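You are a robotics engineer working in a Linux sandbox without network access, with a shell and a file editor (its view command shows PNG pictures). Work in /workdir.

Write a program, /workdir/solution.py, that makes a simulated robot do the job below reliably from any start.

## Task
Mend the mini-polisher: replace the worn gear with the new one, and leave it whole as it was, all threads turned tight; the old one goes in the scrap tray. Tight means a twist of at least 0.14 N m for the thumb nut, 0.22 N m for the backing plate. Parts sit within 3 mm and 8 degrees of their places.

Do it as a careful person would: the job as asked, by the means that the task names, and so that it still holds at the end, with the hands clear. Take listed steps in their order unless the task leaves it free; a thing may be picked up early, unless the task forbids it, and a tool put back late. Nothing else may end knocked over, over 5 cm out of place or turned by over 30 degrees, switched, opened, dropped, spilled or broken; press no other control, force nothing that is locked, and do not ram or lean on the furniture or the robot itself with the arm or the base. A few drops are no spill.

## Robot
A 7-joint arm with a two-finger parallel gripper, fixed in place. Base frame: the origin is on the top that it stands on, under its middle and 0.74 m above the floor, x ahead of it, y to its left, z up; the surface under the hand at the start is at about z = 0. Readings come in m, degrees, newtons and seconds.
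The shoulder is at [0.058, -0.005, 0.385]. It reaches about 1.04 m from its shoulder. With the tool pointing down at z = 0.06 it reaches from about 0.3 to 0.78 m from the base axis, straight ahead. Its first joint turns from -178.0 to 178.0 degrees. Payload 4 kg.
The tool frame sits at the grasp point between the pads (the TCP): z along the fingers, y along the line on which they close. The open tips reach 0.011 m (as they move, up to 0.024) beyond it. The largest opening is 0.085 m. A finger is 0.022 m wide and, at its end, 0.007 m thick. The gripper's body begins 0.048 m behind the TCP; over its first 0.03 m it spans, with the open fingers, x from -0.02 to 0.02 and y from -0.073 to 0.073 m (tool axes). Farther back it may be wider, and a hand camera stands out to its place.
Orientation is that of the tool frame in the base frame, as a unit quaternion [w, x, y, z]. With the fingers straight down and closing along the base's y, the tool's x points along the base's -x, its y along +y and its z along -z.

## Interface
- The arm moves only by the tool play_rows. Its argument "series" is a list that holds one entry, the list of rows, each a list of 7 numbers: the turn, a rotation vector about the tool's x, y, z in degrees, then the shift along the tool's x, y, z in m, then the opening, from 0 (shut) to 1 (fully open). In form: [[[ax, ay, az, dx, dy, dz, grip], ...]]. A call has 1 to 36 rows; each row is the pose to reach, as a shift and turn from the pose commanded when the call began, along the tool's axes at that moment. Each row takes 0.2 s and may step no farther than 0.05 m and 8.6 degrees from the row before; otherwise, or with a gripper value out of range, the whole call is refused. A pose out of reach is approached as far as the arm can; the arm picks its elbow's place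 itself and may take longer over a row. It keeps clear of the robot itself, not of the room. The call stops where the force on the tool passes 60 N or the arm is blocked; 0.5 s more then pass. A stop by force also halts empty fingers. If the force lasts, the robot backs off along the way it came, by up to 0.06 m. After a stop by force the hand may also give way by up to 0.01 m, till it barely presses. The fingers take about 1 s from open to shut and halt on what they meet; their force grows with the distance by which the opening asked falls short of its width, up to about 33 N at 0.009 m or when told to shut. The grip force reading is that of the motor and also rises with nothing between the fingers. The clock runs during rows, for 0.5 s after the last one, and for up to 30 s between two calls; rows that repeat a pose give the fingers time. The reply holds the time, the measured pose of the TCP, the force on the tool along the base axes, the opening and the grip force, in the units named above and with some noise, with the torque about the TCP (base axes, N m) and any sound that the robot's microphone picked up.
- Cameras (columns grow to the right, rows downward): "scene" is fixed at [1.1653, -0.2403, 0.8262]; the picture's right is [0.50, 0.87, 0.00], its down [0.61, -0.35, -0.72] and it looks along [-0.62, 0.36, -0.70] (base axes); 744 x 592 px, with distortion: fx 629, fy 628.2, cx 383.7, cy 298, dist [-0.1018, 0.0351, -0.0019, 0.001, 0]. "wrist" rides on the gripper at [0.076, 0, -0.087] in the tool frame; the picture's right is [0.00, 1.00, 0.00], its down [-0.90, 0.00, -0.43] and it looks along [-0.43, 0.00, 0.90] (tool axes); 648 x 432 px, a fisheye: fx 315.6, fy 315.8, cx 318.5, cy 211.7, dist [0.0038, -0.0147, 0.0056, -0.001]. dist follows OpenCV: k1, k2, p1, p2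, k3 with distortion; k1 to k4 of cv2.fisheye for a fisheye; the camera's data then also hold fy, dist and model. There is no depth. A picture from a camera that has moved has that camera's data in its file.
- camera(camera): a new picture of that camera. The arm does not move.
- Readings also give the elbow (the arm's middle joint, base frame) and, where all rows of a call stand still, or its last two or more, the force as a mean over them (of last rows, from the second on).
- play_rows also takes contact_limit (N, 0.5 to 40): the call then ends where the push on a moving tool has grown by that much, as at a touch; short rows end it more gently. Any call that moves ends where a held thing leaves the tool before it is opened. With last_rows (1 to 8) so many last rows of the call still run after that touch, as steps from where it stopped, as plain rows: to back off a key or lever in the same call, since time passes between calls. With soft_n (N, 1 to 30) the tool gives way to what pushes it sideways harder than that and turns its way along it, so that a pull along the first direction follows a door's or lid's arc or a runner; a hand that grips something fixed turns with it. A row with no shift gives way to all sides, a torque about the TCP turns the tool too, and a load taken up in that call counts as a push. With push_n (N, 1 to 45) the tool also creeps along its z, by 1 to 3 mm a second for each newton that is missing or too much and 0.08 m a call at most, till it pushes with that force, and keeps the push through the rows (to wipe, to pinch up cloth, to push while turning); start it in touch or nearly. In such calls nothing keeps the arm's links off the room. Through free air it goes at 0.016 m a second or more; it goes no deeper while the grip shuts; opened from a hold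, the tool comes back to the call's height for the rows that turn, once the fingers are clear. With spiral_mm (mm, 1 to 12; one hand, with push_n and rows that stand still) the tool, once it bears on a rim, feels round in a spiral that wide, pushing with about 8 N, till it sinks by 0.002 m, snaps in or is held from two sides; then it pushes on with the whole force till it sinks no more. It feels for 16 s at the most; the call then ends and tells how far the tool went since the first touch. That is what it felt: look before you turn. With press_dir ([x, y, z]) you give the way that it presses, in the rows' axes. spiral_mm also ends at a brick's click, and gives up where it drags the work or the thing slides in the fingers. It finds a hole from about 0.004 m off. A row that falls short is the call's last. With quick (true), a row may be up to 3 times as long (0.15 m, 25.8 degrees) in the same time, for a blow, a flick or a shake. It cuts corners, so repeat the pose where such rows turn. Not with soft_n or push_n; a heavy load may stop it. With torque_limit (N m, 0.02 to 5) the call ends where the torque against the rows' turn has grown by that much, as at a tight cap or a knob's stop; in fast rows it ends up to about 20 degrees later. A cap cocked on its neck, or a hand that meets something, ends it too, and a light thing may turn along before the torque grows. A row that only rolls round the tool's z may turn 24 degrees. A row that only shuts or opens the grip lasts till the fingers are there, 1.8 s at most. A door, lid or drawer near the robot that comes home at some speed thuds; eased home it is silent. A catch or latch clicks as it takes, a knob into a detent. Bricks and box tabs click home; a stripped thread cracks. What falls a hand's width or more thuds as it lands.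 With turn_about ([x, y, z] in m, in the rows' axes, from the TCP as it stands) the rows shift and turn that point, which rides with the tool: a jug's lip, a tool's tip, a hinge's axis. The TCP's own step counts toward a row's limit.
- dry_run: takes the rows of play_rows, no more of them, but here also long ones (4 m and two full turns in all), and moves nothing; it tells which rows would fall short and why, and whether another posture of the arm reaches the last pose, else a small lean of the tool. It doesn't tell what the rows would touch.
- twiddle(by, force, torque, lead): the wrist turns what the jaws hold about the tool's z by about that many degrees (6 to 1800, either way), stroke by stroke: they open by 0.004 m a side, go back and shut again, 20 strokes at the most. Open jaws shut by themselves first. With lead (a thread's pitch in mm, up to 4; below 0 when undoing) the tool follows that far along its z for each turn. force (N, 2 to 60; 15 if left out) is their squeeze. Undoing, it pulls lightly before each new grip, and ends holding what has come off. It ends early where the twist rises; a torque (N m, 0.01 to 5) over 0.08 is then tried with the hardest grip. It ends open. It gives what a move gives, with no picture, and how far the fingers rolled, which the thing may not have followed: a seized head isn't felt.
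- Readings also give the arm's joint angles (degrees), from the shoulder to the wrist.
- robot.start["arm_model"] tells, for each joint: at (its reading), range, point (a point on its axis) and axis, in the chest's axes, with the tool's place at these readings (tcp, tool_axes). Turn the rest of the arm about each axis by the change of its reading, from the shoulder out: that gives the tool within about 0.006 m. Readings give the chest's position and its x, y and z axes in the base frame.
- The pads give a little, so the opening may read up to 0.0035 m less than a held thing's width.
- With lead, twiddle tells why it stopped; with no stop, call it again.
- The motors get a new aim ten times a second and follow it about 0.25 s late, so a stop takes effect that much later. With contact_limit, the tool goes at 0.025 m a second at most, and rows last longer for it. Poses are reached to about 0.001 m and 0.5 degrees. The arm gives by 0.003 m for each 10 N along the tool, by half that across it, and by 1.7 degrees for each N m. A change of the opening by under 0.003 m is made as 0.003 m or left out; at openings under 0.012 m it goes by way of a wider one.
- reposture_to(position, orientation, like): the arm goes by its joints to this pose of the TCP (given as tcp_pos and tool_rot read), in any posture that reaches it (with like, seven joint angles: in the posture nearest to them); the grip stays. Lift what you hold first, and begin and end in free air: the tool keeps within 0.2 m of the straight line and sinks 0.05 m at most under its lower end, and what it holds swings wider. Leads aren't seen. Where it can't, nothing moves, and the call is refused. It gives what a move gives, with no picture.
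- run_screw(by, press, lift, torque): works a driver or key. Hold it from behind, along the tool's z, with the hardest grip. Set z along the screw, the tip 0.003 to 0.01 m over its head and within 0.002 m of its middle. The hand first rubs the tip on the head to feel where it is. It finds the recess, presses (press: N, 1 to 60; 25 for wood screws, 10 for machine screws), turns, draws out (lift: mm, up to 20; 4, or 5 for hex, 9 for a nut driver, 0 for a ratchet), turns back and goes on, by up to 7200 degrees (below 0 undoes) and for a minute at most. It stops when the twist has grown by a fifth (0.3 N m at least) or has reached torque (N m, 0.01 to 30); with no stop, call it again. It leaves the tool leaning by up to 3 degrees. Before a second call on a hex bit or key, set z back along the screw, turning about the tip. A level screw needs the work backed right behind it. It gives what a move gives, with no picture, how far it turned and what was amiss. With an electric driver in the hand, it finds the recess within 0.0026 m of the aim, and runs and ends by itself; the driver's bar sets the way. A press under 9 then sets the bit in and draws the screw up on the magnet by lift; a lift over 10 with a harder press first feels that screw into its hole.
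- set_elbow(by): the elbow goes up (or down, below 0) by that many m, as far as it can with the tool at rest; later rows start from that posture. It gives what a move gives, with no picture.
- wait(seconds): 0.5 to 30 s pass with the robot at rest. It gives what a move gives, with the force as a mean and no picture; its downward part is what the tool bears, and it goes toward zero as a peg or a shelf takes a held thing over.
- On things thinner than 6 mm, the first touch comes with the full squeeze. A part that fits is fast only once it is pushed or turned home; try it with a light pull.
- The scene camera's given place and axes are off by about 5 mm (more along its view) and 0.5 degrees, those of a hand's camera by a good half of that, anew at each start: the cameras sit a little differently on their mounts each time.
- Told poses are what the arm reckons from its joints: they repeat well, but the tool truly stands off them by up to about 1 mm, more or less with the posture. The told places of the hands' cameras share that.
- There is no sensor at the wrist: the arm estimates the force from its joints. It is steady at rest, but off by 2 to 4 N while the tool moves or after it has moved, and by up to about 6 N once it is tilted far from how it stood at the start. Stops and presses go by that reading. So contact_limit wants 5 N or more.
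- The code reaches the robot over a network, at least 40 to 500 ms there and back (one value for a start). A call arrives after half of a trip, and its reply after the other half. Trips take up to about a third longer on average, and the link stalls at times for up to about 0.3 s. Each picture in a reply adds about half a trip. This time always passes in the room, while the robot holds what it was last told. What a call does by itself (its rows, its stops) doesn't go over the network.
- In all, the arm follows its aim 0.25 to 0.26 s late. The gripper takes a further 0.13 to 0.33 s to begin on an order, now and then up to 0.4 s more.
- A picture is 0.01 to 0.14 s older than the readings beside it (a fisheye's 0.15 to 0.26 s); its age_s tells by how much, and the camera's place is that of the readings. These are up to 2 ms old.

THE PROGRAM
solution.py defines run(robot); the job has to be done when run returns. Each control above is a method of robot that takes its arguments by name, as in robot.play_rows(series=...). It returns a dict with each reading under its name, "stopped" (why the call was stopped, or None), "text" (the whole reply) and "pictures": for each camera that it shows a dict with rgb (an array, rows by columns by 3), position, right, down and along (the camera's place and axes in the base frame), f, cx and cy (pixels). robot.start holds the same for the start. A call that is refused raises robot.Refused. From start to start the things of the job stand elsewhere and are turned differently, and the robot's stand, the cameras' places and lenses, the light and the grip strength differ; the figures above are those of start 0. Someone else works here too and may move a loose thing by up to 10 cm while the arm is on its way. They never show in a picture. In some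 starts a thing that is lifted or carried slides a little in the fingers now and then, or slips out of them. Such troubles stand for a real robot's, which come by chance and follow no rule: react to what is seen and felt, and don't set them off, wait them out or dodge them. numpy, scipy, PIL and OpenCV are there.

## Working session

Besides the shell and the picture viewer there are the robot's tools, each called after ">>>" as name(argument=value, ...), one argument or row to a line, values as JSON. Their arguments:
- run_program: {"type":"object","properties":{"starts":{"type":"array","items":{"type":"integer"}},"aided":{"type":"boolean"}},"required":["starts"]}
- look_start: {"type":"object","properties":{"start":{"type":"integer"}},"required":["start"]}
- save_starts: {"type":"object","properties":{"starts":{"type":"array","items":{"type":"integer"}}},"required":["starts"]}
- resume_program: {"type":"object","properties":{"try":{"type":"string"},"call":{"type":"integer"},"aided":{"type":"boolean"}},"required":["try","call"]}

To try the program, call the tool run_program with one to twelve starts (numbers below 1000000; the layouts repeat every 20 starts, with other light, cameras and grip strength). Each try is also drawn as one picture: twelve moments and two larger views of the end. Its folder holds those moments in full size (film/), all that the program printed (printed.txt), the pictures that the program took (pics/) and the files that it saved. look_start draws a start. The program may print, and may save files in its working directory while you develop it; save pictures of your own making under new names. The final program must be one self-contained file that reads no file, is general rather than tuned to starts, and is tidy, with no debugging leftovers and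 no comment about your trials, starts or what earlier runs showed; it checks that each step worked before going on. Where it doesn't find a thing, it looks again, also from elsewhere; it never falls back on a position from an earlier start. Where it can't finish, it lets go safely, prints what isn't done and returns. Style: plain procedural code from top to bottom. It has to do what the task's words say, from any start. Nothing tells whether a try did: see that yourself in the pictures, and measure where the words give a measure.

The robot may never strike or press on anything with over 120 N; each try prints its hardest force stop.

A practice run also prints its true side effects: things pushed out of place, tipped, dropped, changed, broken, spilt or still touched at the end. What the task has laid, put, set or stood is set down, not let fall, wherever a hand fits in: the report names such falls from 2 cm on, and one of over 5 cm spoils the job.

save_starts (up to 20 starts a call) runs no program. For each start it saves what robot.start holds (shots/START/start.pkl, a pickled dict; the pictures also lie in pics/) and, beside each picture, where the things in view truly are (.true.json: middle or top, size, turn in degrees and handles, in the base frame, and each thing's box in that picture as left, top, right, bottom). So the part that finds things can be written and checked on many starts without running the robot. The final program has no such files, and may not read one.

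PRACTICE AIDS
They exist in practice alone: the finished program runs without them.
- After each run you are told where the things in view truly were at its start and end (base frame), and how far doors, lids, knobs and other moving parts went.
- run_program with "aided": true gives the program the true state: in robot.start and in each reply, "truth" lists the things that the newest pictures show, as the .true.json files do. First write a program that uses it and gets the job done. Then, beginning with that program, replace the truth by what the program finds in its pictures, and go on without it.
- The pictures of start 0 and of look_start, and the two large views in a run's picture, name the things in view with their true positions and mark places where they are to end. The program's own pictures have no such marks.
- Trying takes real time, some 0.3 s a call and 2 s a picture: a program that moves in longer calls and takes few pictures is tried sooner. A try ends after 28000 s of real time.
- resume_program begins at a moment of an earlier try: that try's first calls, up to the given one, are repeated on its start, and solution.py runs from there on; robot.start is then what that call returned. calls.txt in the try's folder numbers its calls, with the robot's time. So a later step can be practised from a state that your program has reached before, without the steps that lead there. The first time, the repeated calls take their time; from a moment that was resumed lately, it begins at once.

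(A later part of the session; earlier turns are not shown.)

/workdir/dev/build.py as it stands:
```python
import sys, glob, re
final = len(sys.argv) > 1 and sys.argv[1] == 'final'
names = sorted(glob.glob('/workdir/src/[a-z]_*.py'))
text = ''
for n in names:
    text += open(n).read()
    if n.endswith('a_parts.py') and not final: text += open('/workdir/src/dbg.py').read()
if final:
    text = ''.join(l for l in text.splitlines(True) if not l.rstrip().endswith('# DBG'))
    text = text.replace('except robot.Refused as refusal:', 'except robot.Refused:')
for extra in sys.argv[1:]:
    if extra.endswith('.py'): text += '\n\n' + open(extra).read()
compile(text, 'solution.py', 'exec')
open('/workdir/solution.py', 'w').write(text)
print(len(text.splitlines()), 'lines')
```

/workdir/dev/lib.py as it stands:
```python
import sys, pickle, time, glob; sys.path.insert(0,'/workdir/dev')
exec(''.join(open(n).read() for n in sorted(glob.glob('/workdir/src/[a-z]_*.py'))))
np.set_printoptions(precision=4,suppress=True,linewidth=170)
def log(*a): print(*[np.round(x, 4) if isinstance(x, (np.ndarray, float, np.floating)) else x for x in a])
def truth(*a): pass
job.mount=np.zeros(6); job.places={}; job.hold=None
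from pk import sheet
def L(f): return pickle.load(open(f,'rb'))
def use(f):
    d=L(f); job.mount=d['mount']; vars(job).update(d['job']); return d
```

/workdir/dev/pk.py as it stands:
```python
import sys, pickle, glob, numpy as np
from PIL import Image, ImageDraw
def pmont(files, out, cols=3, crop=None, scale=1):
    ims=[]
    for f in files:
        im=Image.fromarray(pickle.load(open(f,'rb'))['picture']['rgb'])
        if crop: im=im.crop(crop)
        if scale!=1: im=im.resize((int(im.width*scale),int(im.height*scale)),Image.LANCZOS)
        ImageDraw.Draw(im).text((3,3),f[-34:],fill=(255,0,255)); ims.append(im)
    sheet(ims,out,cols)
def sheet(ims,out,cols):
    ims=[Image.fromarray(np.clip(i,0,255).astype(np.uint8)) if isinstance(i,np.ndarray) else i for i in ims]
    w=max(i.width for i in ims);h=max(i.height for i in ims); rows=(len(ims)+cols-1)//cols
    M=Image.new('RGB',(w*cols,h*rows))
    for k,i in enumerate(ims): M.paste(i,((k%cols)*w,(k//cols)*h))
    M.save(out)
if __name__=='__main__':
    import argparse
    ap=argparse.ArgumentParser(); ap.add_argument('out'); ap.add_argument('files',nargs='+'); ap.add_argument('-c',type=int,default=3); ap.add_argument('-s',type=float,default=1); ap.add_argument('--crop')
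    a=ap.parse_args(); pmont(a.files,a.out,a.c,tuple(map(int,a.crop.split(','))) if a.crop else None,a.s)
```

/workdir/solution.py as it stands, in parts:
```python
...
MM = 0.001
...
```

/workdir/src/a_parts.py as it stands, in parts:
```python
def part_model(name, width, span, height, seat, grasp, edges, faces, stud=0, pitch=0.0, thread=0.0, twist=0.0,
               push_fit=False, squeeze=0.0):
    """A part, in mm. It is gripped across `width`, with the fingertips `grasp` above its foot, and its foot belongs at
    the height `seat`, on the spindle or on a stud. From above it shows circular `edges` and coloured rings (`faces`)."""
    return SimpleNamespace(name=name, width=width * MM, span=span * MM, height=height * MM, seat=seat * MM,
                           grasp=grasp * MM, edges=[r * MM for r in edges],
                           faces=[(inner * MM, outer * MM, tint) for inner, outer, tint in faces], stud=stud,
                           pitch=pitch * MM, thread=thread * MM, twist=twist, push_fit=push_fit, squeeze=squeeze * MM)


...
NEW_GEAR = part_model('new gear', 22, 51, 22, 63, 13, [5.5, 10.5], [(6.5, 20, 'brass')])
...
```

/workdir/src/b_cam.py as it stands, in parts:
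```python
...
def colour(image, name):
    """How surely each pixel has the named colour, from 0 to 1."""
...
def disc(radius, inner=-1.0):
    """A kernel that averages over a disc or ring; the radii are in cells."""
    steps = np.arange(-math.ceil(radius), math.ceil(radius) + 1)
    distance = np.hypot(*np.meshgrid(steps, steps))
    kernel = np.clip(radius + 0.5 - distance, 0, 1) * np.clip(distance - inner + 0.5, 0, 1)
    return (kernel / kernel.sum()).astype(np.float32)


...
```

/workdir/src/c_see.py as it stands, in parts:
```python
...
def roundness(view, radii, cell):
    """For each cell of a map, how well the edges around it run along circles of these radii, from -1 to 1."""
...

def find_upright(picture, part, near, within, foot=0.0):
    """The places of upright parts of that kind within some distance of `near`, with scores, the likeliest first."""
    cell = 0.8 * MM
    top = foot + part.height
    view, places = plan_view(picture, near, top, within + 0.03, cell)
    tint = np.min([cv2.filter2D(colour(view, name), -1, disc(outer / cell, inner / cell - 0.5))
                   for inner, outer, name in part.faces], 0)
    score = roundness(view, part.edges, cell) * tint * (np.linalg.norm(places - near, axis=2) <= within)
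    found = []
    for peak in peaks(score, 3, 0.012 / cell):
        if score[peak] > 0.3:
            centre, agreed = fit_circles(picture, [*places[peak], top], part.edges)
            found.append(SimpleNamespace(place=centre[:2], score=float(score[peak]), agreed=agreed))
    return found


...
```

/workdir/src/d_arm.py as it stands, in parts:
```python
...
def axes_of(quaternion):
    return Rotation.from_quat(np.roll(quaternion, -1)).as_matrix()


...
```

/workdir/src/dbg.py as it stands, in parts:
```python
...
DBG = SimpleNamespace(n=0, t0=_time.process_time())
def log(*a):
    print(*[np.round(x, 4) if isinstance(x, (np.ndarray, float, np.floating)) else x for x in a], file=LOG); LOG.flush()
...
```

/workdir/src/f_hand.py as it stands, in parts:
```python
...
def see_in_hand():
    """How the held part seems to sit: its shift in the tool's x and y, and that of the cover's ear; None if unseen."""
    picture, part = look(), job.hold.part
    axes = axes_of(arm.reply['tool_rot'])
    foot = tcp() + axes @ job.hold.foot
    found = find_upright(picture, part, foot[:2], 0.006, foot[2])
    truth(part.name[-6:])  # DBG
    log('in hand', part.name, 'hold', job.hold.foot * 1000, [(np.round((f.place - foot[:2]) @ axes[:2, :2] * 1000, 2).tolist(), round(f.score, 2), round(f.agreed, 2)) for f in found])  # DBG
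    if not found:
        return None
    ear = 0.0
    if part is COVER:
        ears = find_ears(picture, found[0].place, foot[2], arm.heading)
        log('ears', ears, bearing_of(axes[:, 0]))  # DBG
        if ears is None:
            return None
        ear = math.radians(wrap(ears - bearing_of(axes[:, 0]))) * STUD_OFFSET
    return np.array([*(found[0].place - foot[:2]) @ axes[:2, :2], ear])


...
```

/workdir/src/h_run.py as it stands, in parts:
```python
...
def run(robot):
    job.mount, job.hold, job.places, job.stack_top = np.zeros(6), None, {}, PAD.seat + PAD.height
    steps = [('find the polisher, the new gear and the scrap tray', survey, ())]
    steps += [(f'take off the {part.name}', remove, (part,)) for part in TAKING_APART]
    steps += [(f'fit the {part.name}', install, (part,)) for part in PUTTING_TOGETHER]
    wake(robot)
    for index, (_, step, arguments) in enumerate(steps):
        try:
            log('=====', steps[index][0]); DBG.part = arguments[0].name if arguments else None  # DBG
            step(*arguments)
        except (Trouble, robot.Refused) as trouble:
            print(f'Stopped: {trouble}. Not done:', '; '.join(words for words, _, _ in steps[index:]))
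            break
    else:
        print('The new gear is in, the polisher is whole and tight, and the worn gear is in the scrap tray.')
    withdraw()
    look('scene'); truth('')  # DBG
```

```bash
cd /workdir; awk '/===== fit the new gear/{f=1} f' runs/020_start0/log.txt | cut -c1-190 | head -70
```

```text
===== fit the new gear
#271 move<travel<look_at t 617.9 p [0.8307, 0.207, 0.2011] a 14.9 F [0.2, -0.1, -1.3] Tz 0.03 w 0.0324 gf 0.0 J [14, -4, -1] 
#272 move<travel<look_at t 622.0 p [0.2821, 0.2598, 0.2009] a 0.3 F [1.1, 0.8, -1.5] Tz -0.17 w 0.0324 gf 0.0 J [49, -1, -49] 
#274 PIC 0274_look_at wrist
   T new gear [0.313, 0.261, 0.011] yaw 82.0 tilt 0 [0.0, 0.022]
spot new gear [([0.313, 0.261], 0.83, 0.83)]
rivals [1.1437 1.1437]
plan new gear -89.9325 0 2.95
#275 roll<travel<pick_up t 626.4 p [0.2826, 0.2605, 0.2012] a -90.1 F [-0.9, 0.1, -1.6] Tz -0.18 w 0.0324 gf 0.1 J [96, 68, -88] 
#276 move<travel<pick_up t 628.3 p [0.3127, 0.2594, 0.1694] a -89.8 F [-0.9, -0.1, -0.5] Tz 0.03 w 0.0364 gf 0.1 J [87, 61, -82] 
#277 move<pick_up<install t 630.0 p [0.3128, 0.2602, 0.0776] a -89.8 F [0.5, 0.7, -0.6] Tz 0.03 w 0.0364 gf 0.1 J [78, 48, -68] 
#279 PIC 0279_pick_up wrist
   T new gear [0.313, 0.261, 0.011] yaw 82.0 tilt 0 [0.0, 0.022]
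spot new gear [([0.3136, 0.261], 0.72, 0.7)]
rivals [1.0563 1.0563]
#280 move<pick_up<install t 633.8 p [0.313, 0.2599, 0.0528] a -89.8 F [-0.4, -0.5, -0.5] Tz -0.02 w 0.0364 gf 0.1 J [76, 44, -64] 
#281 move<descend<pick_up t 635.7 p [0.3135, 0.2603, 0.0378] a -89.8 F [0.7, 0.1, 1.0] Tz 0.01 w 0.0364 gf 0.0 J [75, 42, -62] 
#282 jaws<pick_up<install t 637.4 p [0.3134, 0.2603, 0.0379] a -89.8 F [0.66, 0.2, 1.35] Tz 0.01 w 0.0216 gf 33.0 J [75, 42, -62] 
#284 PIC 0284_see_in_hand wrist
   T new gear [0.313, 0.261, 0.011] yaw 82.0 tilt 0 [0.0, 0.022]
in hand new gear hold [-0.6802 -0.     37.9   ] []
#285 move<travel<bring_over t 641.4 p [0.3137, 0.2599, 0.1837] a -89.8 F [-0.7, 0.4, -1.8] Tz -0.04 w 0.0216 gf 32.9 J [88, 63, -85] 
#286 roll<travel<bring_over t 643.4 p [0.3134, 0.2607, 0.1842] a -0.1 F [0.0, -0.1, -2.0] Tz -0.03 w 0.0216 gf 33.1 J [43, -4, -49] 
#287 move<travel<bring_over t 646.3 p [0.49, 0.1415, 0.183] a -0.1 F [0.0, -1.3, -0.7] Tz -0.13 w 0.0216 gf 32.5 J [15, -4, -21] 
#288 move<bring_over<put_on t 648.3 p [0.4916, 0.1412, 0.1751] a -0.1 F [0.6, 0.1, -1.2] Tz 0.0 w 0.0216 gf 32.8 J [15, -4, -21] 
#290 PIC 0290_see_in_hand wrist
   T new gear [0.492, 0.141, 0.149] yaw 172.0 tilt 0 [0.138, 0.16]
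in hand new gear hold [-0.6802 -0.     37.9   ] []
NOT ON new gear
park new gear [ 0.5322 -0.183 ] 0.0329
#291 move<travel<set_down t 651.6 p [0.4907, 0.1409, 0.1834] a 0.3 F [0.8, -0.8, -1.9] Tz -0.13 w 0.0216 gf 33.0 J [15, -4, -21] 
#292 move<travel<set_down t 654.4 p [0.5334, -0.1835, 0.1835] a 0.1 F [-0.2, 1.2, -2.4] Tz -0.11 w 0.0216 gf 33.1 J [-24, -5, 18] 
#293 move<set_down<park t 656.1 p [0.5336, -0.1828, 0.0684] a 0.1 F [0.5, -0.2, -2.0] Tz -0.13 w 0.0216 gf 32.9 J [-23, -4, 17] 
#294 move<descend<set_down t 659.8 p [0.5341, -0.1835, 0.0379] a -0.0 F [0.4, 0.5, 0.1] Tz -0.07 w 0.0216 gf 33.1 J [-23, -3, 17] stopped in row 14: the force on the tool changed by as much 
#295 jaws<let_go<set_down t 661.3 p [0.5332, -0.1831, 0.0378] a -0.0 F [0.64, 0.86, -0.02] Tz -0.09 w 0.032 gf 0.0 J [-23, -3, 17] 
#296 move<set_down<park t 662.5 p [0.5331, -0.1829, 0.078] a -0.0 F [0.6, -0.6, -1.0] Tz -0.02 w 0.032 gf 0.1 J [-24, -4, 17] 
#297 move<travel<look_at t 664.7 p [0.5339, -0.1831, 0.2704] a 0.1 F [0.1, -0.7, -1.2] Tz -0.39 w 0.032 gf 0.0 J [-25, -5, 18] 
#298 move<travel<look_at t 667.0 p [0.5699, -0.0895, 0.2698] a 0.1 F [0.8, -0.5, -1.2] Tz -0.04 w 0.032 gf 0.0 J [-13, -6, 7] 
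#300 PIC 0300_look_at wrist
#301 move<travel<look_at t 671.1 p [0.5021, -0.1841, 0.1999] a 0.0 F [1.3, 0.6, -0.9] Tz -0.07 w 0.032 gf 0.0 J [-26, -5, 19] 
#303 PIC 0303_look_at wrist
   T new gear [0.534, -0.183, 0.011] yaw 172.0 tilt 0 [0.0, 0.022]
spot new gear [([0.5336, -0.1828], 0.83, 0.85)]
rivals [1.1511 1.1511]
plan new gear 90.0675 0 3.1167
#304 roll<travel<pick_up t 676.2 p [0.5023, -0.183, 0.1997] a 90.2 F [1.0, -0.4, -1.7] Tz -0.04 w 0.032 gf 0.0 J [-59, -70, 65] 
#305 move<travel<pick_up t 678.3 p [0.5332, -0.1831, 0.17] a 90.2 F [0.2, -0.3, -0.9] Tz 0.05 w 0.036 gf 0.1 J [-55, -67, 66] 
#306 move<pick_up<install t 680.1 p [0.534, -0.1828, 0.0769] a 90.2 F [1.0, -0.6, 0.9] Tz -0.06 w 0.036 gf 0.0 J [-53, -61, 61] 
#308 PIC 0308_pick_up wrist
   T new gear [0.534, -0.183, 0.011] yaw 172.0 tilt 0 [0.0, 0.022]
spot new gear [([0.5341, -0.1826], 0.67, 0.62)]
rivals [1.0046 1.0046]
#309 move<pick_up<install t 683.4 p [0.5343, -0.1829, 0.0517] a 90.1 F [0.0, -0.5, 0.1] Tz 0.0 w 0.036 gf 0.2 J [-52, -59, 60] 
#310 move<descend<pick_up t 685.2 p [0.5337, -0.183, 0.0369] a 90.2 F [0.4, 0.0, 0.0] Tz 0.0 w 0.036 gf 0.1 J [-52, -58, 60] 
#311 jaws<pick_up<install t 686.9 p [0.5337, -0.1832, 0.0373] a 90.2 F [0.21, -0.03, -0.21] Tz 0.0 w 0.0216 gf 32.7 J [-52, -58, 60] 
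#313 PIC 0313_see_in_hand wrist
   T new gear [0.534, -0.183, 0.011] yaw 172.0 tilt 0 [0.0, 0.022]
in hand new gear hold [ 0.5804  0.     37.3   ] []
#314 move<travel<bring_over t 691.6 p [0.5346, -0.1829, 0.1811] a 90.2 F [-0.3, -0.5, -1.5] Tz -0.04 w 0.0216 gf 32.6 J [-55, -68, 66] 
#315 roll<travel<bring_over t 693.7 p [0.5344, -0.183, 0.1814] a 0.3 F [0.1, 0.6, -2.4] Tz -0.1 w 0.0216 gf 32.7 J [-24, -4, 18] 
#316 move<travel<bring_over t 697.3 p [0.4897, 0.1399, 0.1824] a -0.0 F [0.5, 0.6, -2.5] Tz -0.03 w 0.0216 gf 32.9 J [16, -3, -20] 
#317 move<bring_over<put_on t 698.5 p [0.4887, 0.1397, 0.1739] a 0.0 F [0.7, -0.2, -1.8] Tz 0.07 w 0.0216 gf 33.6 J [16, -3, -20] 
#319 PIC 0319_see_in_hand wrist
   T new gear [0.49, 0.14, 0.148] yaw 82.0 tilt 0 [0.137, 0.159]
in hand new gear hold [ 0.5804  0.     37.3   ] []
NOT ON new gear
park new gear [ 0.4562 -0.199 ] 0.0205
#320 move<travel<set_down t 702.0 p [0.4894, 0.1407, 0.1819] a -0.0 F [0.7, -1.2, -1.7] Tz -0.14 w 0.0216 gf 33.3 J [16, -3, -20] 
#321 move<travel<set_down t 704.9 p [0.4559, -0.2007, 0.1821] a 0.0 F [0.9, -0.3, -2.6] Tz -0.13 w 0.0216 gf 32.7 J [-30, -4, 23] 
#322 move<set_down<park t 706.6 p [0.456, -0.1995, 0.0668] a 0.1 F [0.4, -0.1, -1.8] Tz -0.09 w 0.0216 gf 32.8 J [-28, -2, 22] 
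```

```bash
cd /workdir && grep -E "^(in hand|lowered|NOT|plan|=====|SLIP|park|in tray|tray|calib|side)" runs/020_start8/log.txt | cut -c1-190 | head -70
```

```text
===== find the polisher, the new gear and the scrap tray
calib 8 [0.3403 0.29   0.1332] [-1.108  -0.4239 -1.8596 -5.2922  1.6715 -1.2785] rms 0.1988
calib 8 [0.3403 0.29   0.1182] [-1.1566 -0.446  -1.8614 -5.3357  1.9243 -1.0797] rms 0.2088
side -1 {1: np.int64(3023), -1: np.int64(13483)}
tray [0.7078 0.3665]
===== take off the foam pad
park foam pad [0.3848 0.1066] 0.032
===== take off the backing plate
park backing plate [0.4728 0.1106] 0.0322
===== take off the dust collar
park dust collar [0.4108 0.0326] 0.0323
===== take off the grease seal
park grease seal [0.5448 0.1226] 0.0325
===== take off the right thumb nut
park right thumb nut [0.4728 0.0286] 0.033
===== take off the left thumb nut
park left thumb nut [0.5328 0.0646] 0.0329
===== take off the gear cover
park gear cover [0.6388 0.0786] 0.0322
===== take off the ball bearing
park ball bearing [0.5288 0.0006] 0.033
===== take off the worn gear
tray [0.6988 0.3605] [0.7078 0.3665] 4
tray [0.6988 0.3605] [0.6988 0.3605] 2
in tray [([0.6909, 0.356], 0.9, 0.85), ([0.6655, 0.4017], 0.32, 0.14)]
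===== fit the new gear
plan new gear 0.1182 0 3.25
in hand new gear hold [ 0.8683 -0.     37.3   ] []
in hand new gear hold [ 0.8683 -0.     37.3   ] []
NOT ON new gear
park new gear [ 0.5988 -0.0314] 0.0324
plan new gear 0.1182 0 2.9583
in hand new gear hold [-0.1959  0.     37.6   ] []
in hand new gear hold [-0.1959  0.     37.6   ] []
NOT ON new gear
park new gear [ 0.6848 -0.0354] 0.0321
plan new gear 90.1182 0 3.075
in hand new gear hold [ 0.146  0.    37.7  ] []
in hand new gear hold [ 0.146  0.    37.7  ] []
NOT ON new gear
park new gear [ 0.5928 -0.0354] 0.0321
plan new gear 0.1182 0 3.0
in hand new gear hold [ 0.2185  0.     37.2   ] []
in hand new gear hold [ 0.2185  0.     37.2   ] []
NOT ON new gear
park new gear [ 0.6808 -0.0274] 0.032
plan new gear 0.1182 0 3.0
in hand new gear hold [-0.1256  0.     37.2   ] []
in hand new gear hold [-0.1256  0.     37.2   ] []
NOT ON new gear
park new gear [ 0.5908 -0.0374] 0.0305
plan new gear 15.1182 0 3.2
in hand new gear hold [-0.4478  0.     37.4   ] []
in hand new gear hold [-0.4478  0.     37.4   ] []
NOT ON new gear
park new gear [ 0.6768 -0.0314] 0.0325
plan new gear 0.1182 0 3.125
in hand new gear hold [-0.1909  0.     37.    ] []
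in hand new gear hold [-0.1909  0.     37.    ] []
NOT ON new gear
park new gear [ 0.5908 -0.0394] 0.0305
plan new gear -14.8818 0 3.2
in hand new gear hold [-2.90e-02  0.00e+00  3.72e+01] []
in hand new gear hold [-2.90e-02  0.00e+00  3.72e+01] []
NOT ON new gear
park new gear [ 0.6768 -0.0314] 0.0325
plan new gear 0.1182 0 2.9583
in hand new gear hold [-0.3016 -0.     36.7   ] []
in hand new gear hold [-0.3016 -0.     36.7   ] []
NOT ON new gear
```

```bash
cd /workdir && python3 dev/pk.py /tmp/a.png runs/020_start0/0284*.pkl runs/020_start0/0290*.pkl runs/020_start0/0313*.pkl runs/020_start0/0319*.pkl runs/020_start8/*see_in_hand.pkl -c 4 --crop 220,200,420,400 -s 2; python3 - <<'E'
from PIL import Image
im=Image.open('/tmp/a.png'); im.crop((0,0,1600,800)).save('/tmp/a.png')
E
```

```text
(no output)
```

View /tmp/a.png

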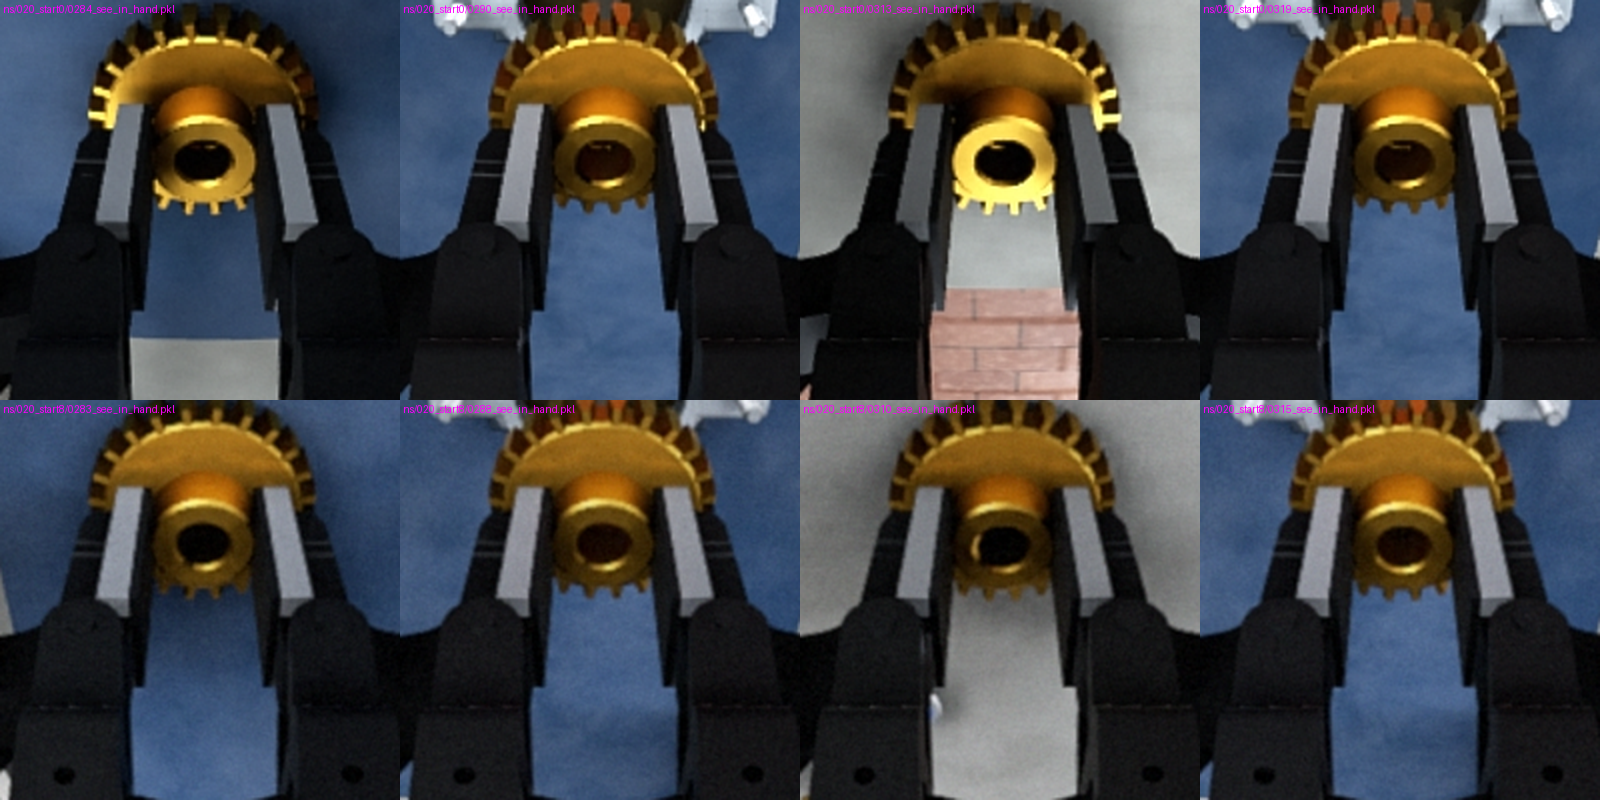

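```bash
cd /workdir && cat > dev/ed.py <<'E'
def sub(f,a,b):
    f='/workdir/src/'+f
    s=open(f).read(); assert s.count(a)==1,(f,a,s.count(a)); open(f,'w').write(s.replace(a,b))
E
python3 - <<'E'
exec(open('dev/ed.py').read())
sub('c_see.py','''def find_upright(picture, part, near, within, foot=0.0):''','''def find_upright(picture, part, near, within, foot=0.0, by_colour=True):''')
sub('c_see.py','''    tint = np.min([cv2.filter2D(colour(view, name), -1, disc(outer / cell, inner / cell - 0.5))
                   for inner, outer, name in part.faces], 0)
    score = roundness(view, part.edges, cell) * tint * (np.linalg.norm(places - near, axis=2) <= within)
''','''    score = roundness(view, part.edges, cell) * (np.linalg.norm(places - near, axis=2) <= within)
    if by_colour:
        inner, outer, tint = part.face
        score *= cv2.filter2D(colour(view, tint), -1, disc(outer / cell, inner / cell - 0.5))
''')
sub('f_hand.py','find_upright(picture, part, foot[:2], 0.006, foot[2])','find_upright(picture, part, foot[:2], 0.006, foot[2], by_colour=False)')
s=open('src/a_parts.py').read()
import re
s=re.sub(r"\[(\([\d., ]+'\w+'\))\]",r"\1",s)
s=s.replace("edges, faces, stud","edges, face, stud").replace("and coloured rings (`faces`)","and a coloured ring (`face`)")
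s=s.replace("faces=[(inner * MM, outer * MM, tint) for inner, outer, tint in faces], stud=stud,","face=(face[0] * MM, face[1] * MM, face[2]), stud=stud,")
open('src/a_parts.py','w').write(s)
s=open('src/f_hand.py').read().replace('.faces','.face'); open('src/f_hand.py','w').write(s)
sub('h_run.py',"DBG.part = arguments[0].name if arguments else None  # DBG","DBG.part = arguments[0].name if arguments else None; dump(index)  # DBG")
open('src/dbg.py','a').write('''def dump(index):
    pickle.dump(dict(n=DBG.n, job={k: v for k, v in vars(job).items() if k != 'hold'}, arm={k: v for k, v in vars(arm).items() if k not in ('robot', 'reply')}), open('state%02d.pk' % index, 'wb'))


''')
E
cat > dev/t4.py <<'E'
exec(open('dev/lib.py').read())
for f in sorted(glob.glob('runs/020_start*/*see_in_hand.pkl'))[:12]:
    d=use(f); r=d['reply']; axes=axes_of(r['tool_rot']); foot=np.array(r['tcp_pos'])+axes@[0,0,0.0375]
    print(f[-30:],[(np.round((x.place-foot[:2])@axes[:2,:2]*1000,2),round(x.score,2),round(x.agreed,2)) for x in find_upright(d['picture'],NEW_GEAR,foot[:2],0.006,foot[2],False)])
E
python3 dev/t4.py; python3 dev/build.py; wc -l runs/020_start0/calls.txt; sed -n '268,274p' runs/020_start0/calls.txt | cut -c1-150
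```

```text
20_start0/0284_see_in_hand.pkl [(array([-0.81, -0.65]), 0.66, 0.54)]
20_start0/0290_see_in_hand.pkl [(array([ 0.12, -0.23]), 0.63, 0.52)]
20_start0/0313_see_in_hand.pkl [(array([-0.36,  0.01]), 0.81, 0.75)]
20_start0/0319_see_in_hand.pkl [(array([-0.13, -0.26]), 0.64, 0.51)]
20_start0/0341_see_in_hand.pkl [(array([-1.12, -0.22]), 0.57, 0.6)]
20_start0/0346_see_in_hand.pkl [(array([-1.53, -0.43]), 0.71, 0.65)]
20_start0/0369_see_in_hand.pkl [(array([-0.74, -0.15]), 0.83, 0.79)]
20_start0/0375_see_in_hand.pkl [(array([-0.38, -0.38]), 0.66, 0.64)]
20_start0/0398_see_in_hand.pkl [(array([-1.16, -0.12]), 0.82, 0.73)]
20_start0/0404_see_in_hand.pkl [(array([-0.7 , -0.38]), 0.68, 0.57)]
20_start0/0427_see_in_hand.pkl [(array([ 0.07, -0.48]), 0.82, 0.74)]
20_start0/0433_see_in_hand.pkl [(array([ 0.31, -0.71]), 0.69, 0.61)]
1155 lines
562 runs/020_start0/calls.txt
268 614.4 s play_rows
269 615.8 s wait
270 616.2 s camera
271 617.9 s play_rows
272 622.0 s play_rows
273 623.5 s wait
274 624.0 s camera
```

>>> run_program(
  starts=[1,3,5,14],
  aided=true,
)

```text
start 1: the program ran to its end; ended at 1231 s after 670 calls; force stops 0; side effects: none; picture: runs/021_start1/film.png
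truly, at the start (base frame, m): new gear middle [0.584, 0.441, 0.011], turned -116.0 degrees; gear cover middle [0.39, 0.24, 0.087], turned 0.0 degrees; grease seal middle [0.39, 0.24, 0.103], turned 0.0 degrees; dust collar middle [0.39, 0.24, 0.113], turned 0.0 degrees; foam pad middle [0.39, 0.24, 0.154], turned 0.0 degrees; thumb nut middle [0.39, 0.194, 0.096], turned 0.0 degrees; thumb nut middle [0.39, 0.286, 0.096], turned 0.0 degrees; backing plate middle [0.39, 0.24, 0.13], turned 0.0 degrees; scrap tray top [0.755, 0.31, 0.004], turned 0.0 degrees
truly, at the end (base frame, m): gear cover middle [0.39, 0.24, 0.087], turned 0.0 degrees; grease seal middle [0.39, 0.24, 0.103], turned 30.0 degrees; dust collar middle [0.39, 0.24, 0.113], turned 30.0 degrees; foam pad middle [0.389, 0.24, 0.153], turned 60.0 degrees; thumb nut middle [0.39, 0.194, 0.096], turned -150.0 degrees; thumb nut middle [0.39, 0.286, 0.096], turned -110.0 degrees; backing plate middle [0.39, 0.24, 0.13], turned 106.0 degrees; worn gear middle [0.741, 0.307, 0.015], turned 24.0 degrees; scrap tray top [0.755, 0.31, 0.004], turned 0.0 degrees; leaflet middle [0.292, 0.538, 0.133], turned 13.0 degrees
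The new gear is in, the polisher is whole and tight, and the worn gear is in the scrap tray.

start 3: the program ran to its end; ended at 955 s after 591 calls; force stops 0; side effects: none; picture: runs/021_start3/film.png
truly, at the start (base frame, m): new gear middle [0.309, -0.028, 0.011], turned -80.0 degrees; gear cover middle [0.49, 0.19, 0.087], turned 0.0 degrees; grease seal middle [0.49, 0.19, 0.103], turned 0.0 degrees; dust collar middle [0.49, 0.19, 0.113], turned 0.0 degrees; foam pad middle [0.49, 0.19, 0.154], turned 0.0 degrees; thumb nut middle [0.49, 0.144, 0.096], turned 0.0 degrees; thumb nut middle [0.49, 0.236, 0.096], turned 0.0 degrees; backing plate middle [0.49, 0.19, 0.13], turned 0.0 degrees; scrap tray top [0.855, 0.26, 0.004], turned 0.0 degrees; leaflet middle [0.487, 0.485, 0.133], turned 3.0 degrees
truly, at the end (base frame, m): new gear middle [0.49, 0.191, 0.074], turned -90.0 degrees; ball bearing middle [0.49, 0.19, 0.09], turned -15.0 degrees; gear cover middle [0.668, -0.061, 0.012], turned 115.0 degrees; grease seal middle [0.646, 0.022, 0.004], turned 0.0 degrees; dust collar middle [0.402, -0.01, 0.006], turned 0.0 degrees; foam pad middle [0.49, 0.009, 0.011], turned 0.0 degrees; thumb nut middle [0.527, -0.062, 0.013], turned -146.0 degrees; thumb nut middle [0.631, -0.042, 0.013], turned -172.0 degrees; backing plate middle [0.576, 0.009, 0.012], turned 90.0 degrees; worn gear middle [0.836, 0.256, 0.015], turned 18.0 degrees; scrap tray top [0.855, 0.26, 0.004], turned 0.0 degrees; leaflet middle [0.487, 0.485, 0.133], turned 3.0 degrees
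Stopped: the gear cover is nowhere to be seen. Not done: fit the gear cover; fit the left thumb nut; fit the right thumb nut; fit the grease seal; fit the dust collar; fit the backing plate; fit the foam pad

start 5: the program ran to its end; ended at 1468 s after 900 calls; force stops 0; side effects: none; picture: runs/021_start5/film.png
truly, at the start (base frame, m): new gear middle [0.076, -0.263, 0.011], turned -5.0 degrees; gear cover middle [0.19, -0.49, 0.087], turned -90.0 degrees; grease seal middle [0.19, -0.49, 0.103], turned -90.0 degrees; dust collar middle [0.19, -0.49, 0.113], turned -90.0 degrees; foam pad middle [0.19, -0.49, 0.154], turned -90.0 degrees; thumb nut middle [0.144, -0.49, 0.096], turned -90.0 degrees; thumb nut middle [0.236, -0.49, 0.096], turned -90.0 degrees; backing plate middle [0.19, -0.49, 0.13], turned -90.0 degrees; scrap tray top [0.26, -0.855, 0.004], turned -90.0 degrees; leaflet middle [0.454, -0.415, 0.133], turned -96.0 degrees
truly, at the end (base frame, m): gear cover middle [0.19, -0.49, 0.087], turned 90.0 degrees; grease seal middle [0.19, -0.49, 0.103], turned -135.0 degrees; dust collar middle [0.19, -0.49, 0.113], turned -150.0 degrees; foam pad middle [0.19, -0.489, 0.153], turned 1.0 degrees; thumb nut middle [0.144, -0.49, 0.096], turned 154.0 degrees; thumb nut middle [0.236, -0.49, 0.096], turned -80.0 degrees; backing plate middle [0.19, -0.49, 0.13], turned -21.0 degrees; worn gear middle [0.252, -0.848, 0.015], turned -78.0 degrees; scrap tray top [0.26, -0.855, 0.004], turned -90.0 degrees; leaflet middle [0.454, -0.415, 0.133], turned -96.0 degrees
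The new gear is in, the polisher is whole and tight, and the worn gear is in the scrap tray.

start 14: the program ran to its end; ended at 1026 s after 551 calls; force stops 0; side effects: none; picture: runs/021_start14/film.png
truly, at the start (base frame, m): new gear middle [0.309, 0.096, 0.011], turned -69.0 degrees; gear cover middle [0.445, -0.035, 0.087], turned -45.0 degrees; grease seal middle [0.445, -0.035, 0.103], turned -45.0 degrees; dust collar middle [0.445, -0.035, 0.113], turned -45.0 degrees; foam pad middle [0.445, -0.035, 0.154], turned -45.0 degrees; thumb nut middle [0.413, -0.068, 0.096], turned -45.0 degrees; thumb nut middle [0.478, -0.003, 0.096], turned -45.0 degrees; backing plate middle [0.445, -0.035, 0.13], turned -45.0 degrees; scrap tray top [0.753, -0.244, 0.004], turned -45.0 degrees; leaflet middle [0.581, 0.15, 0.133], turned -29.0 degrees
truly, at the end (base frame, m): 
Stopped: the right thumb nut cannot be picked up. Not done: fit the right thumb nut; fit the grease seal; fit the dust collar; fit the backing plate; fit the foam pad
```

```bash
cd /workdir; cat > dev/g.sh <<'E'
#!/bin/bash
grep -E "^(in hand|lowered|NOT|plan|=====|SLIP|park|in tray|feel|foot|centred|ears|turned)|thud|crack|left the tool" $1/log.txt | cut -c1-${2:-150}
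E
chmod +x dev/g.sh; dev/g.sh runs/021_start5 | awk '/fit the new/{f=1} f'
```

```text
===== fit the new gear
plan new gear -74.81 0 3.2833
in hand new gear hold [-1.5808  0.     34.9   ] [([0.22, -0.03], 0.68, 0.71)]
in hand new gear hold [-1.5808  0.     34.9   ] [([0.15, 0.05], 0.71, 0.59)]
lowered new gear 0 9.4
lowered new gear 1 0.7
feel new gear 0.5403
foot new gear 0.5403
===== fit the ball bearing
plan ball bearing -149.81 0 0.7583
in hand ball bearing hold [-0.3032  0.     24.8   ] [([0.14, 0.09], 0.83, 0.47)]
in hand ball bearing hold [-0.3032  0.     24.8   ] [([0.08, 0.18], 0.74, 0.63)]
lowered ball bearing 0 0.3
feel ball bearing 34.9403
foot ball bearing 0.7403
===== fit the gear cover
plan gear cover -89.7755 0 2.9833
in hand gear cover hold [-0.2569  0.     34.4   ] [([-0.23, -0.26], 0.79, 0.78)]
ears -90.047 -90.3242
in hand gear cover hold [-0.2569  0.     34.4   ] [([-1.28, -0.17], 0.63, 0.67)]
ears 0.6367 0.3438
NOT ON gear cover
park gear cover [-0.1369 -0.4695] 0.003
park gear cover [-0.1249 -0.5975] 0.0155
plan gear cover -89.4396 0 2.7333
in hand gear cover hold [ 0.4972  0.     34.3   ] [([-0.07, -0.28], 0.78, 0.79)]
ears -89.644 -89.4331
in hand gear cover hold [ 0.4972  0.     34.3   ] [([-1.34, -0.13], 0.67, 0.59)]
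ears 0.3459 0.3439
NOT ON gear cover
park gear cover [-0.1289 -0.4335] 0.0111
park gear cover [-0.1229 -0.5975] 0.0154
plan gear cover -89.8153 0 2.5667
in hand gear cover hold [-0.1367  0.     33.8   ] [([-0.19, 0.16], 0.78, 0.79)]
ears -89.8604 -90.1621
in hand gear cover hold [-0.1367  0.     33.8   ] [([-1.16, 0.09], 0.66, 0.62)]
ears 0.1423 -0.115
NOT ON gear cover
park gear cover [-0.1289 -0.4315] 0.0115
park gear cover [-0.1249 -0.5995] 0.0147
plan gear cover -89.2591 0 3.15
in hand gear cover hold [-0.3129  0.     34.2   ] [([-0.11, 0.02], 0.81, 0.76)]
ears -89.4185 -89.3517
in hand gear cover hold [-0.3129  0.     34.2   ] [([-0.95, 0.03], 0.62, 0.48)]
ears -0.0387 -0.1146
NOT ON gear cover
park gear cover [-0.1289 -0.4315] 0.0111
park gear cover [-0.1249 -0.5995] 0.0147
plan gear cover -89.791 0 2.9
in hand gear cover hold [-0.3062  0.     34.2   ] [([-0.08, 0.19], 0.79, 0.77)]
ears -89.885 -89.6757
in hand gear cover hold [-0.3062  0.     34.2   ] [([-1.06, 0.08], 0.69, 0.62)]
ears 0.4154 0.0
NOT ON gear cover
park gear cover [-0.1289 -0.4335] 0.0111
park gear cover [-0.1249 -0.5995] 0.0147
plan gear cover -89.7715 0 3.3167
in hand gear cover hold [-0.4751 -0.     34.8   ] [([0.28, -0.15], 0.78, 0.79)]
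ears -89.94 -89.6759
in hand gear cover hold [-0.4751 -0.     34.8   ] [([-0.99, 0.06], 0.66, 0.62)]
ears 0.3669 0.2294
NOT ON gear cover
park gear cover [-0.1269 -0.4335] 0.0099
park gear cover [-0.1249 -0.5995] 0.0147
plan gear cover -89.9393 0 3.15
in hand gear cover hold [-0.0964 -0.     34.4   ] [([-0.18, -0.33], 0.78, 0.82)]
ears -89.8993 -89.8377
in hand gear cover hold [-0.0964 -0.     34.4   ] [([-1.17, -0.21], 0.66, 0.6)]
ears 0.1885 0.0
NOT ON gear cover
park gear cover [-0.1289 -0.4315] 0.0115
park gear cover [-0.1229 -0.5995] 0.0155
plan gear cover -89.833 0 2.8167
in hand gear cover hold [ 0.0527 -0.     33.9   ] [([-0.7, -0.02], 0.79, 0.78)]
ears -89.8131 -89.8379
in hand gear cover hold [ 0.0527 -0.     33.9   ] [([-1.07, 0.37], 0.64, 0.58)]
ears 0.1323 0.3437
lowered gear cover 0 0.3
feel gear cover 0.6403
foot gear cover 0.6403
===== fit the left thumb nut
plan left thumb nut -86.0357 0 2.15
in hand left thumb nut hold [-0.1143  0.     39.    ] [([-0.33, -0.16], 0.74, 0.71)]
in hand left thumb nut hold [-0.1143  0.     39.    ] [([-1.29, -0.05], 0.95, 0.96)]
NOT ON left thumb nut
park left thumb nut [-0.0209 -0.6235] 0.0326
plan left thumb nut 37.6766 0 0.6583
in hand left thumb nut hold [ 0.425 -0.    39.2  ] [([-0.26, 0.03], 0.96, 0.98)]
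in hand left thumb nut hold [ 0.425 -0.    39.2  ] [([-0.41, 0.01], 0.95, 0.99)]
lowered left thumb nut 0 -0.2
turned 600.0
turned 900.0
turned 1200.0
turned 1500.0
turned 1800.0
turned 2100.0
turned 2156.7662
feel left thumb nut 0.8403
foot left thumb nut 0.8403
===== fit the right thumb nut
plan right thumb nut 41.8622 0 0.4583
in hand right thumb nut hold [ 0.267  0.    38.9  ] [([0.01, -0.05], 0.98, 1.0)]
in hand right thumb nut hold [ 0.267  0.    38.9  ] [([-0.58, -0.23], 0.94, 1.0)]
lowered right thumb nut 0 0.3
turned 600.0
turned 900.0
turned 1200.0
turned 1500.0
turned 1800.0
turned 2100.0
turned 2180.2611
feel right thumb nut 0.7403
foot right thumb nut 0.7403
===== fit the grease seal
plan grease seal -44.81 0 0.5583
in hand grease seal hold [-0.8072  0.     25.2   ] [([-0.38, 0.33], 0.88, 0.66)]
in hand grease seal hold [-0.8072  0.     25.2   ] [([-0.6, -0.29], 0.72, 0.74)]
lowered grease seal 0 -2.0
feel grease seal 5.7403
foot grease seal 0.3403
===== fit the dust collar
plan dust collar -29.81 0 0.925
in hand dust collar hold [-0.0921  0.     24.7   ] [([-0.3, 0.24], 0.88, 0.72)]
in hand dust collar hold [-0.0921  0.     24.7   ] [([-0.5, -0.02], 0.78, 0.86)]
lowered dust collar 0 -0.5
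feel dust collar 0.1403
foot dust collar 0.1403
===== fit the backing plate
plan backing plate 22.9181 0 0.7917
in hand backing plate hold [ 0.6566  0.     34.9   ] [([-0.43, 0.02], 0.93, 0.6)]
in hand backing plate hold [ 0.6566  0.     34.9   ] [([-0.23, -0.27], 0.9, 0.72)]
lowered backing plate 0 0.2
turned 600.0
turned 900.0
turned 1150.0129
feel backing plate 0.5403
foot backing plate 0.5403
===== fit the foam pad
plan foam pad -179.81 0 1.45
lowered foam pad 0 -1.8
feel foam pad 0.2403
foot foam pad 0.2403
centred [([-0.0, 1.58], 0.77, 0.92)]
```

```bash
cd /workdir && dev/g.sh runs/021_start3 | awk '/take off the gear cover/{f=1} f';  echo; dev/g.sh runs/021_start14 | awk '/fit the new/{f=1} f'
```

```text
===== take off the gear cover
park gear cover [ 0.5798 -0.1263] 0.0135
park gear cover [ 0.6638 -0.1263] 0.0135
===== take off the ball bearing
park ball bearing [ 0.4338 -0.0703] 0.0314
===== take off the worn gear
in tray [([0.8354, 0.2551], 0.88, 0.82)]
===== fit the new gear
plan new gear -89.9802 -8 8.375
NOT ON new gear
park new gear [ 0.4978 -0.1363] 0.0329
#322 move<travel<set_down t 599.8 p [0.3119, -0.0318, 0.0876] a -90.1 F [-1.3, 0.1, -0.4] Tz -0.14 w 0.0 gf 26.9 J [-16, 1, 15] stopped in row 2: the 
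SLIPPED new gear
plan new gear -89.9802 -8 8.375
NOT ON new gear
park new gear [ 0.4978 -0.1363] 0.0329
plan new gear 30.0198 0 3.275
in hand new gear hold [ 0.1872 -0.     36.8   ] [([-0.4, -0.29], 0.61, 0.65)]
in hand new gear hold [ 0.1872 -0.     36.8   ] [([-0.02, 0.31], 0.64, 0.68)]
NOT ON new gear
park new gear [ 0.6878 -0.0263] 0.0201
plan new gear -14.9802 0 3.075
in hand new gear hold [ 0.0616  0.     37.2   ] [([-1.05, -0.02], 0.64, 0.59)]
in hand new gear hold [ 0.0616  0.     37.2   ] [([-1.04, 0.01], 0.61, 0.57)]
lowered new gear 0 -0.1
feel new gear 0.0403
foot new gear 0.0403
===== fit the ball bearing
plan ball bearing 15.0198 0 0.6167
in hand ball bearing hold [-0.2703 -0.     24.7   ] [([-0.01, 0.12], 0.83, 0.62)]
in hand ball bearing hold [-0.2703 -0.     24.7   ] [([-0.06, 0.14], 0.78, 0.66)]
lowered ball bearing 0 -0.2
feel ball bearing 35.4403
foot ball bearing -0.0597
===== fit the gear cover
plan gear cover 0.0917 0 2.8167
in hand gear cover hold [-0.0837  0.     34.6   ] [([-0.08, 0.09], 0.83, 0.84)]
ears 0.0284 -0.0001
in hand gear cover hold [-0.0837  0.     34.6   ] [([-0.39, 0.12], 0.71, 0.62)]
ears 100.2563 90.1621
NOT ON gear cover
park gear cover [ 0.4958 -0.1363] 0.003
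park gear cover [ 0.6658 -0.1243] 0.0142
plan gear cover -169.4585 0 1.9167
in hand gear cover hold [-0.0993 -0.     34.7   ] [([-0.89, 0.09], 0.87, 0.69)]
ears -169.6339 -169.3311
in hand gear cover hold [-0.0993 -0.     34.7   ] [([0.03, -0.02], 0.75, 0.68)]
ears -90.114 -90.1623
NOT ON gear cover
park gear cover [ 0.5398 -0.1363] 0.0027
park gear cover [ 0.6658 -0.1263] 0.0135
plan gear cover -0.1876 0 2.9833
in hand gear cover hold [ 0.1555 -0.     34.7   ] [([-0.24, -0.17], 0.83, 0.85)]
ears -0.3038 -0.1146
in hand gear cover hold [ 0.1555 -0.     34.7   ] [([-0.02, 0.54], 0.67, 0.71)]
ears 89.5072 90.0
NOT ON gear cover
park gear cover [ 0.5438 -0.1363] 0.003
park gear cover [ 0.6658 -0.1243] 0.0142
plan gear cover 0.235 0 2.8167
in hand gear cover hold [ 0.1922  0.     34.1   ] [([-0.19, 0.3], 0.83, 0.82)]
ears -0.2551 0.1146
#553 move<travel<bring_over t 906.6 p [0.6668, -0.1241, 0.1802] a 0.1 F [-2.3, 0.3, 1.0] Tz -0.01 w 0.0312 gf 0.1 J [-10, 3, 14] stopped in row 4: the
    | heard: thud
SLIPPED gear cover

===== fit the new gear
plan new gear -45.0955 0 3.0
in hand new gear hold [-0.0434  0.     38.1   ] [([-0.09, 0.18], 0.68, 0.59)]
in hand new gear hold [-0.0434  0.     38.1   ] [([0.04, 0.52], 0.64, 0.65)]
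lowered new gear 0 0.2
feel new gear -0.2597
foot new gear -0.2597
===== fit the ball bearing
plan ball bearing -15.0955 0 0.775
in hand ball bearing hold [ 0.3213  0.     25.1   ] [([1.17, 0.04], 0.85, 0.59)]
in hand ball bearing hold [ 0.3213  0.     25.1   ] [([0.89, 0.09], 0.85, 0.66)]
lowered ball bearing 0 0.0
feel ball bearing 35.0403
foot ball bearing -0.0597
===== fit the gear cover
plan gear cover -134.8841 0 2.0833
in hand gear cover hold [-0.1327 -0.     34.2   ] [([0.18, -0.04], 0.86, 0.73)]
ears -135.2267 -135.3333
#352 move<travel<bring_over t 677.8 p [0.4451, -0.4269, 0.1784] a -135.3 F [1.0, -1.2, -0.9] Tz -0.08 w 0.0289 gf 0.7 J [-24, 50, -57] stopped in row 
SLIPPED gear cover
plan gear cover -136.1243 0 2.25
in hand gear cover hold [ 0.2551 -0.     34.3   ] [([-0.32, -0.08], 0.87, 0.75)]
ears -136.0109 -136.0566
#369 move<travel<bring_over t 701.2 p [0.4398, -0.4223, 0.1573] a -136.1 F [2.7, -0.5, -0.2] Tz -0.12 w 0.0156 gf 2.1 J [-24, 49, -57] stopped in row 
SLIPPED gear cover
plan gear cover -135.9179 0 2.25
in hand gear cover hold [ 0.1616  0.     34.5   ] [([-0.11, -0.15], 0.86, 0.7)]
ears -136.2618 -135.9502
in hand gear cover hold [ 0.1616  0.     34.5   ] [([0.21, 0.05], 0.7, 0.76)]
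ears -135.3918 -134.9718
lowered gear cover 0 -0.3
feel gear cover -0.0597
foot gear cover -0.0597
===== fit the left thumb nut
plan left thumb nut 15.844 0 1.1333
in hand left thumb nut hold [ 0.392  0.    38.9  ] [([-0.19, 0.21], 0.83, 0.74)]
in hand left thumb nut hold [ 0.392  0.    38.9  ] [([-0.32, -0.03], 0.97, 0.98)]
lowered left thumb nut 0 0.0
turned 600.0
turned 900.0
turned 934.971
turned 1234.971
turned 1534.971
turned 1834.971
turned 2109.4139
feel left thumb nut -0.2597
foot left thumb nut -0.2597
===== fit the right thumb nut
plan right thumb nut 57.8602 0 1.2
in hand right thumb nut hold [ 0.4754  0.     39.4   ] [([-0.15, -0.16], 0.94, 0.89)]
#480 move<travel<bring_over t 927.4 p [0.4139, -0.0675, 0.1837] a 138.8 F [2.2, 1.4, -1.4] Tz -0.02 w 0.0 gf 20.9 J [-58, -89, 79] stopped in row 7: t
SLIPPED right thumb nut
feel right thumb nut -3.9597
plan right thumb nut 90.6429 0 2.5
plan right thumb nut 90.6346 0 2.5
plan right thumb nut 90.5634 0 2.8333
plan right thumb nut 90.559 0 2.6667
plan right thumb nut 90.601 0 2.6667
plan right thumb nut 90.6004 0 2.6667
```

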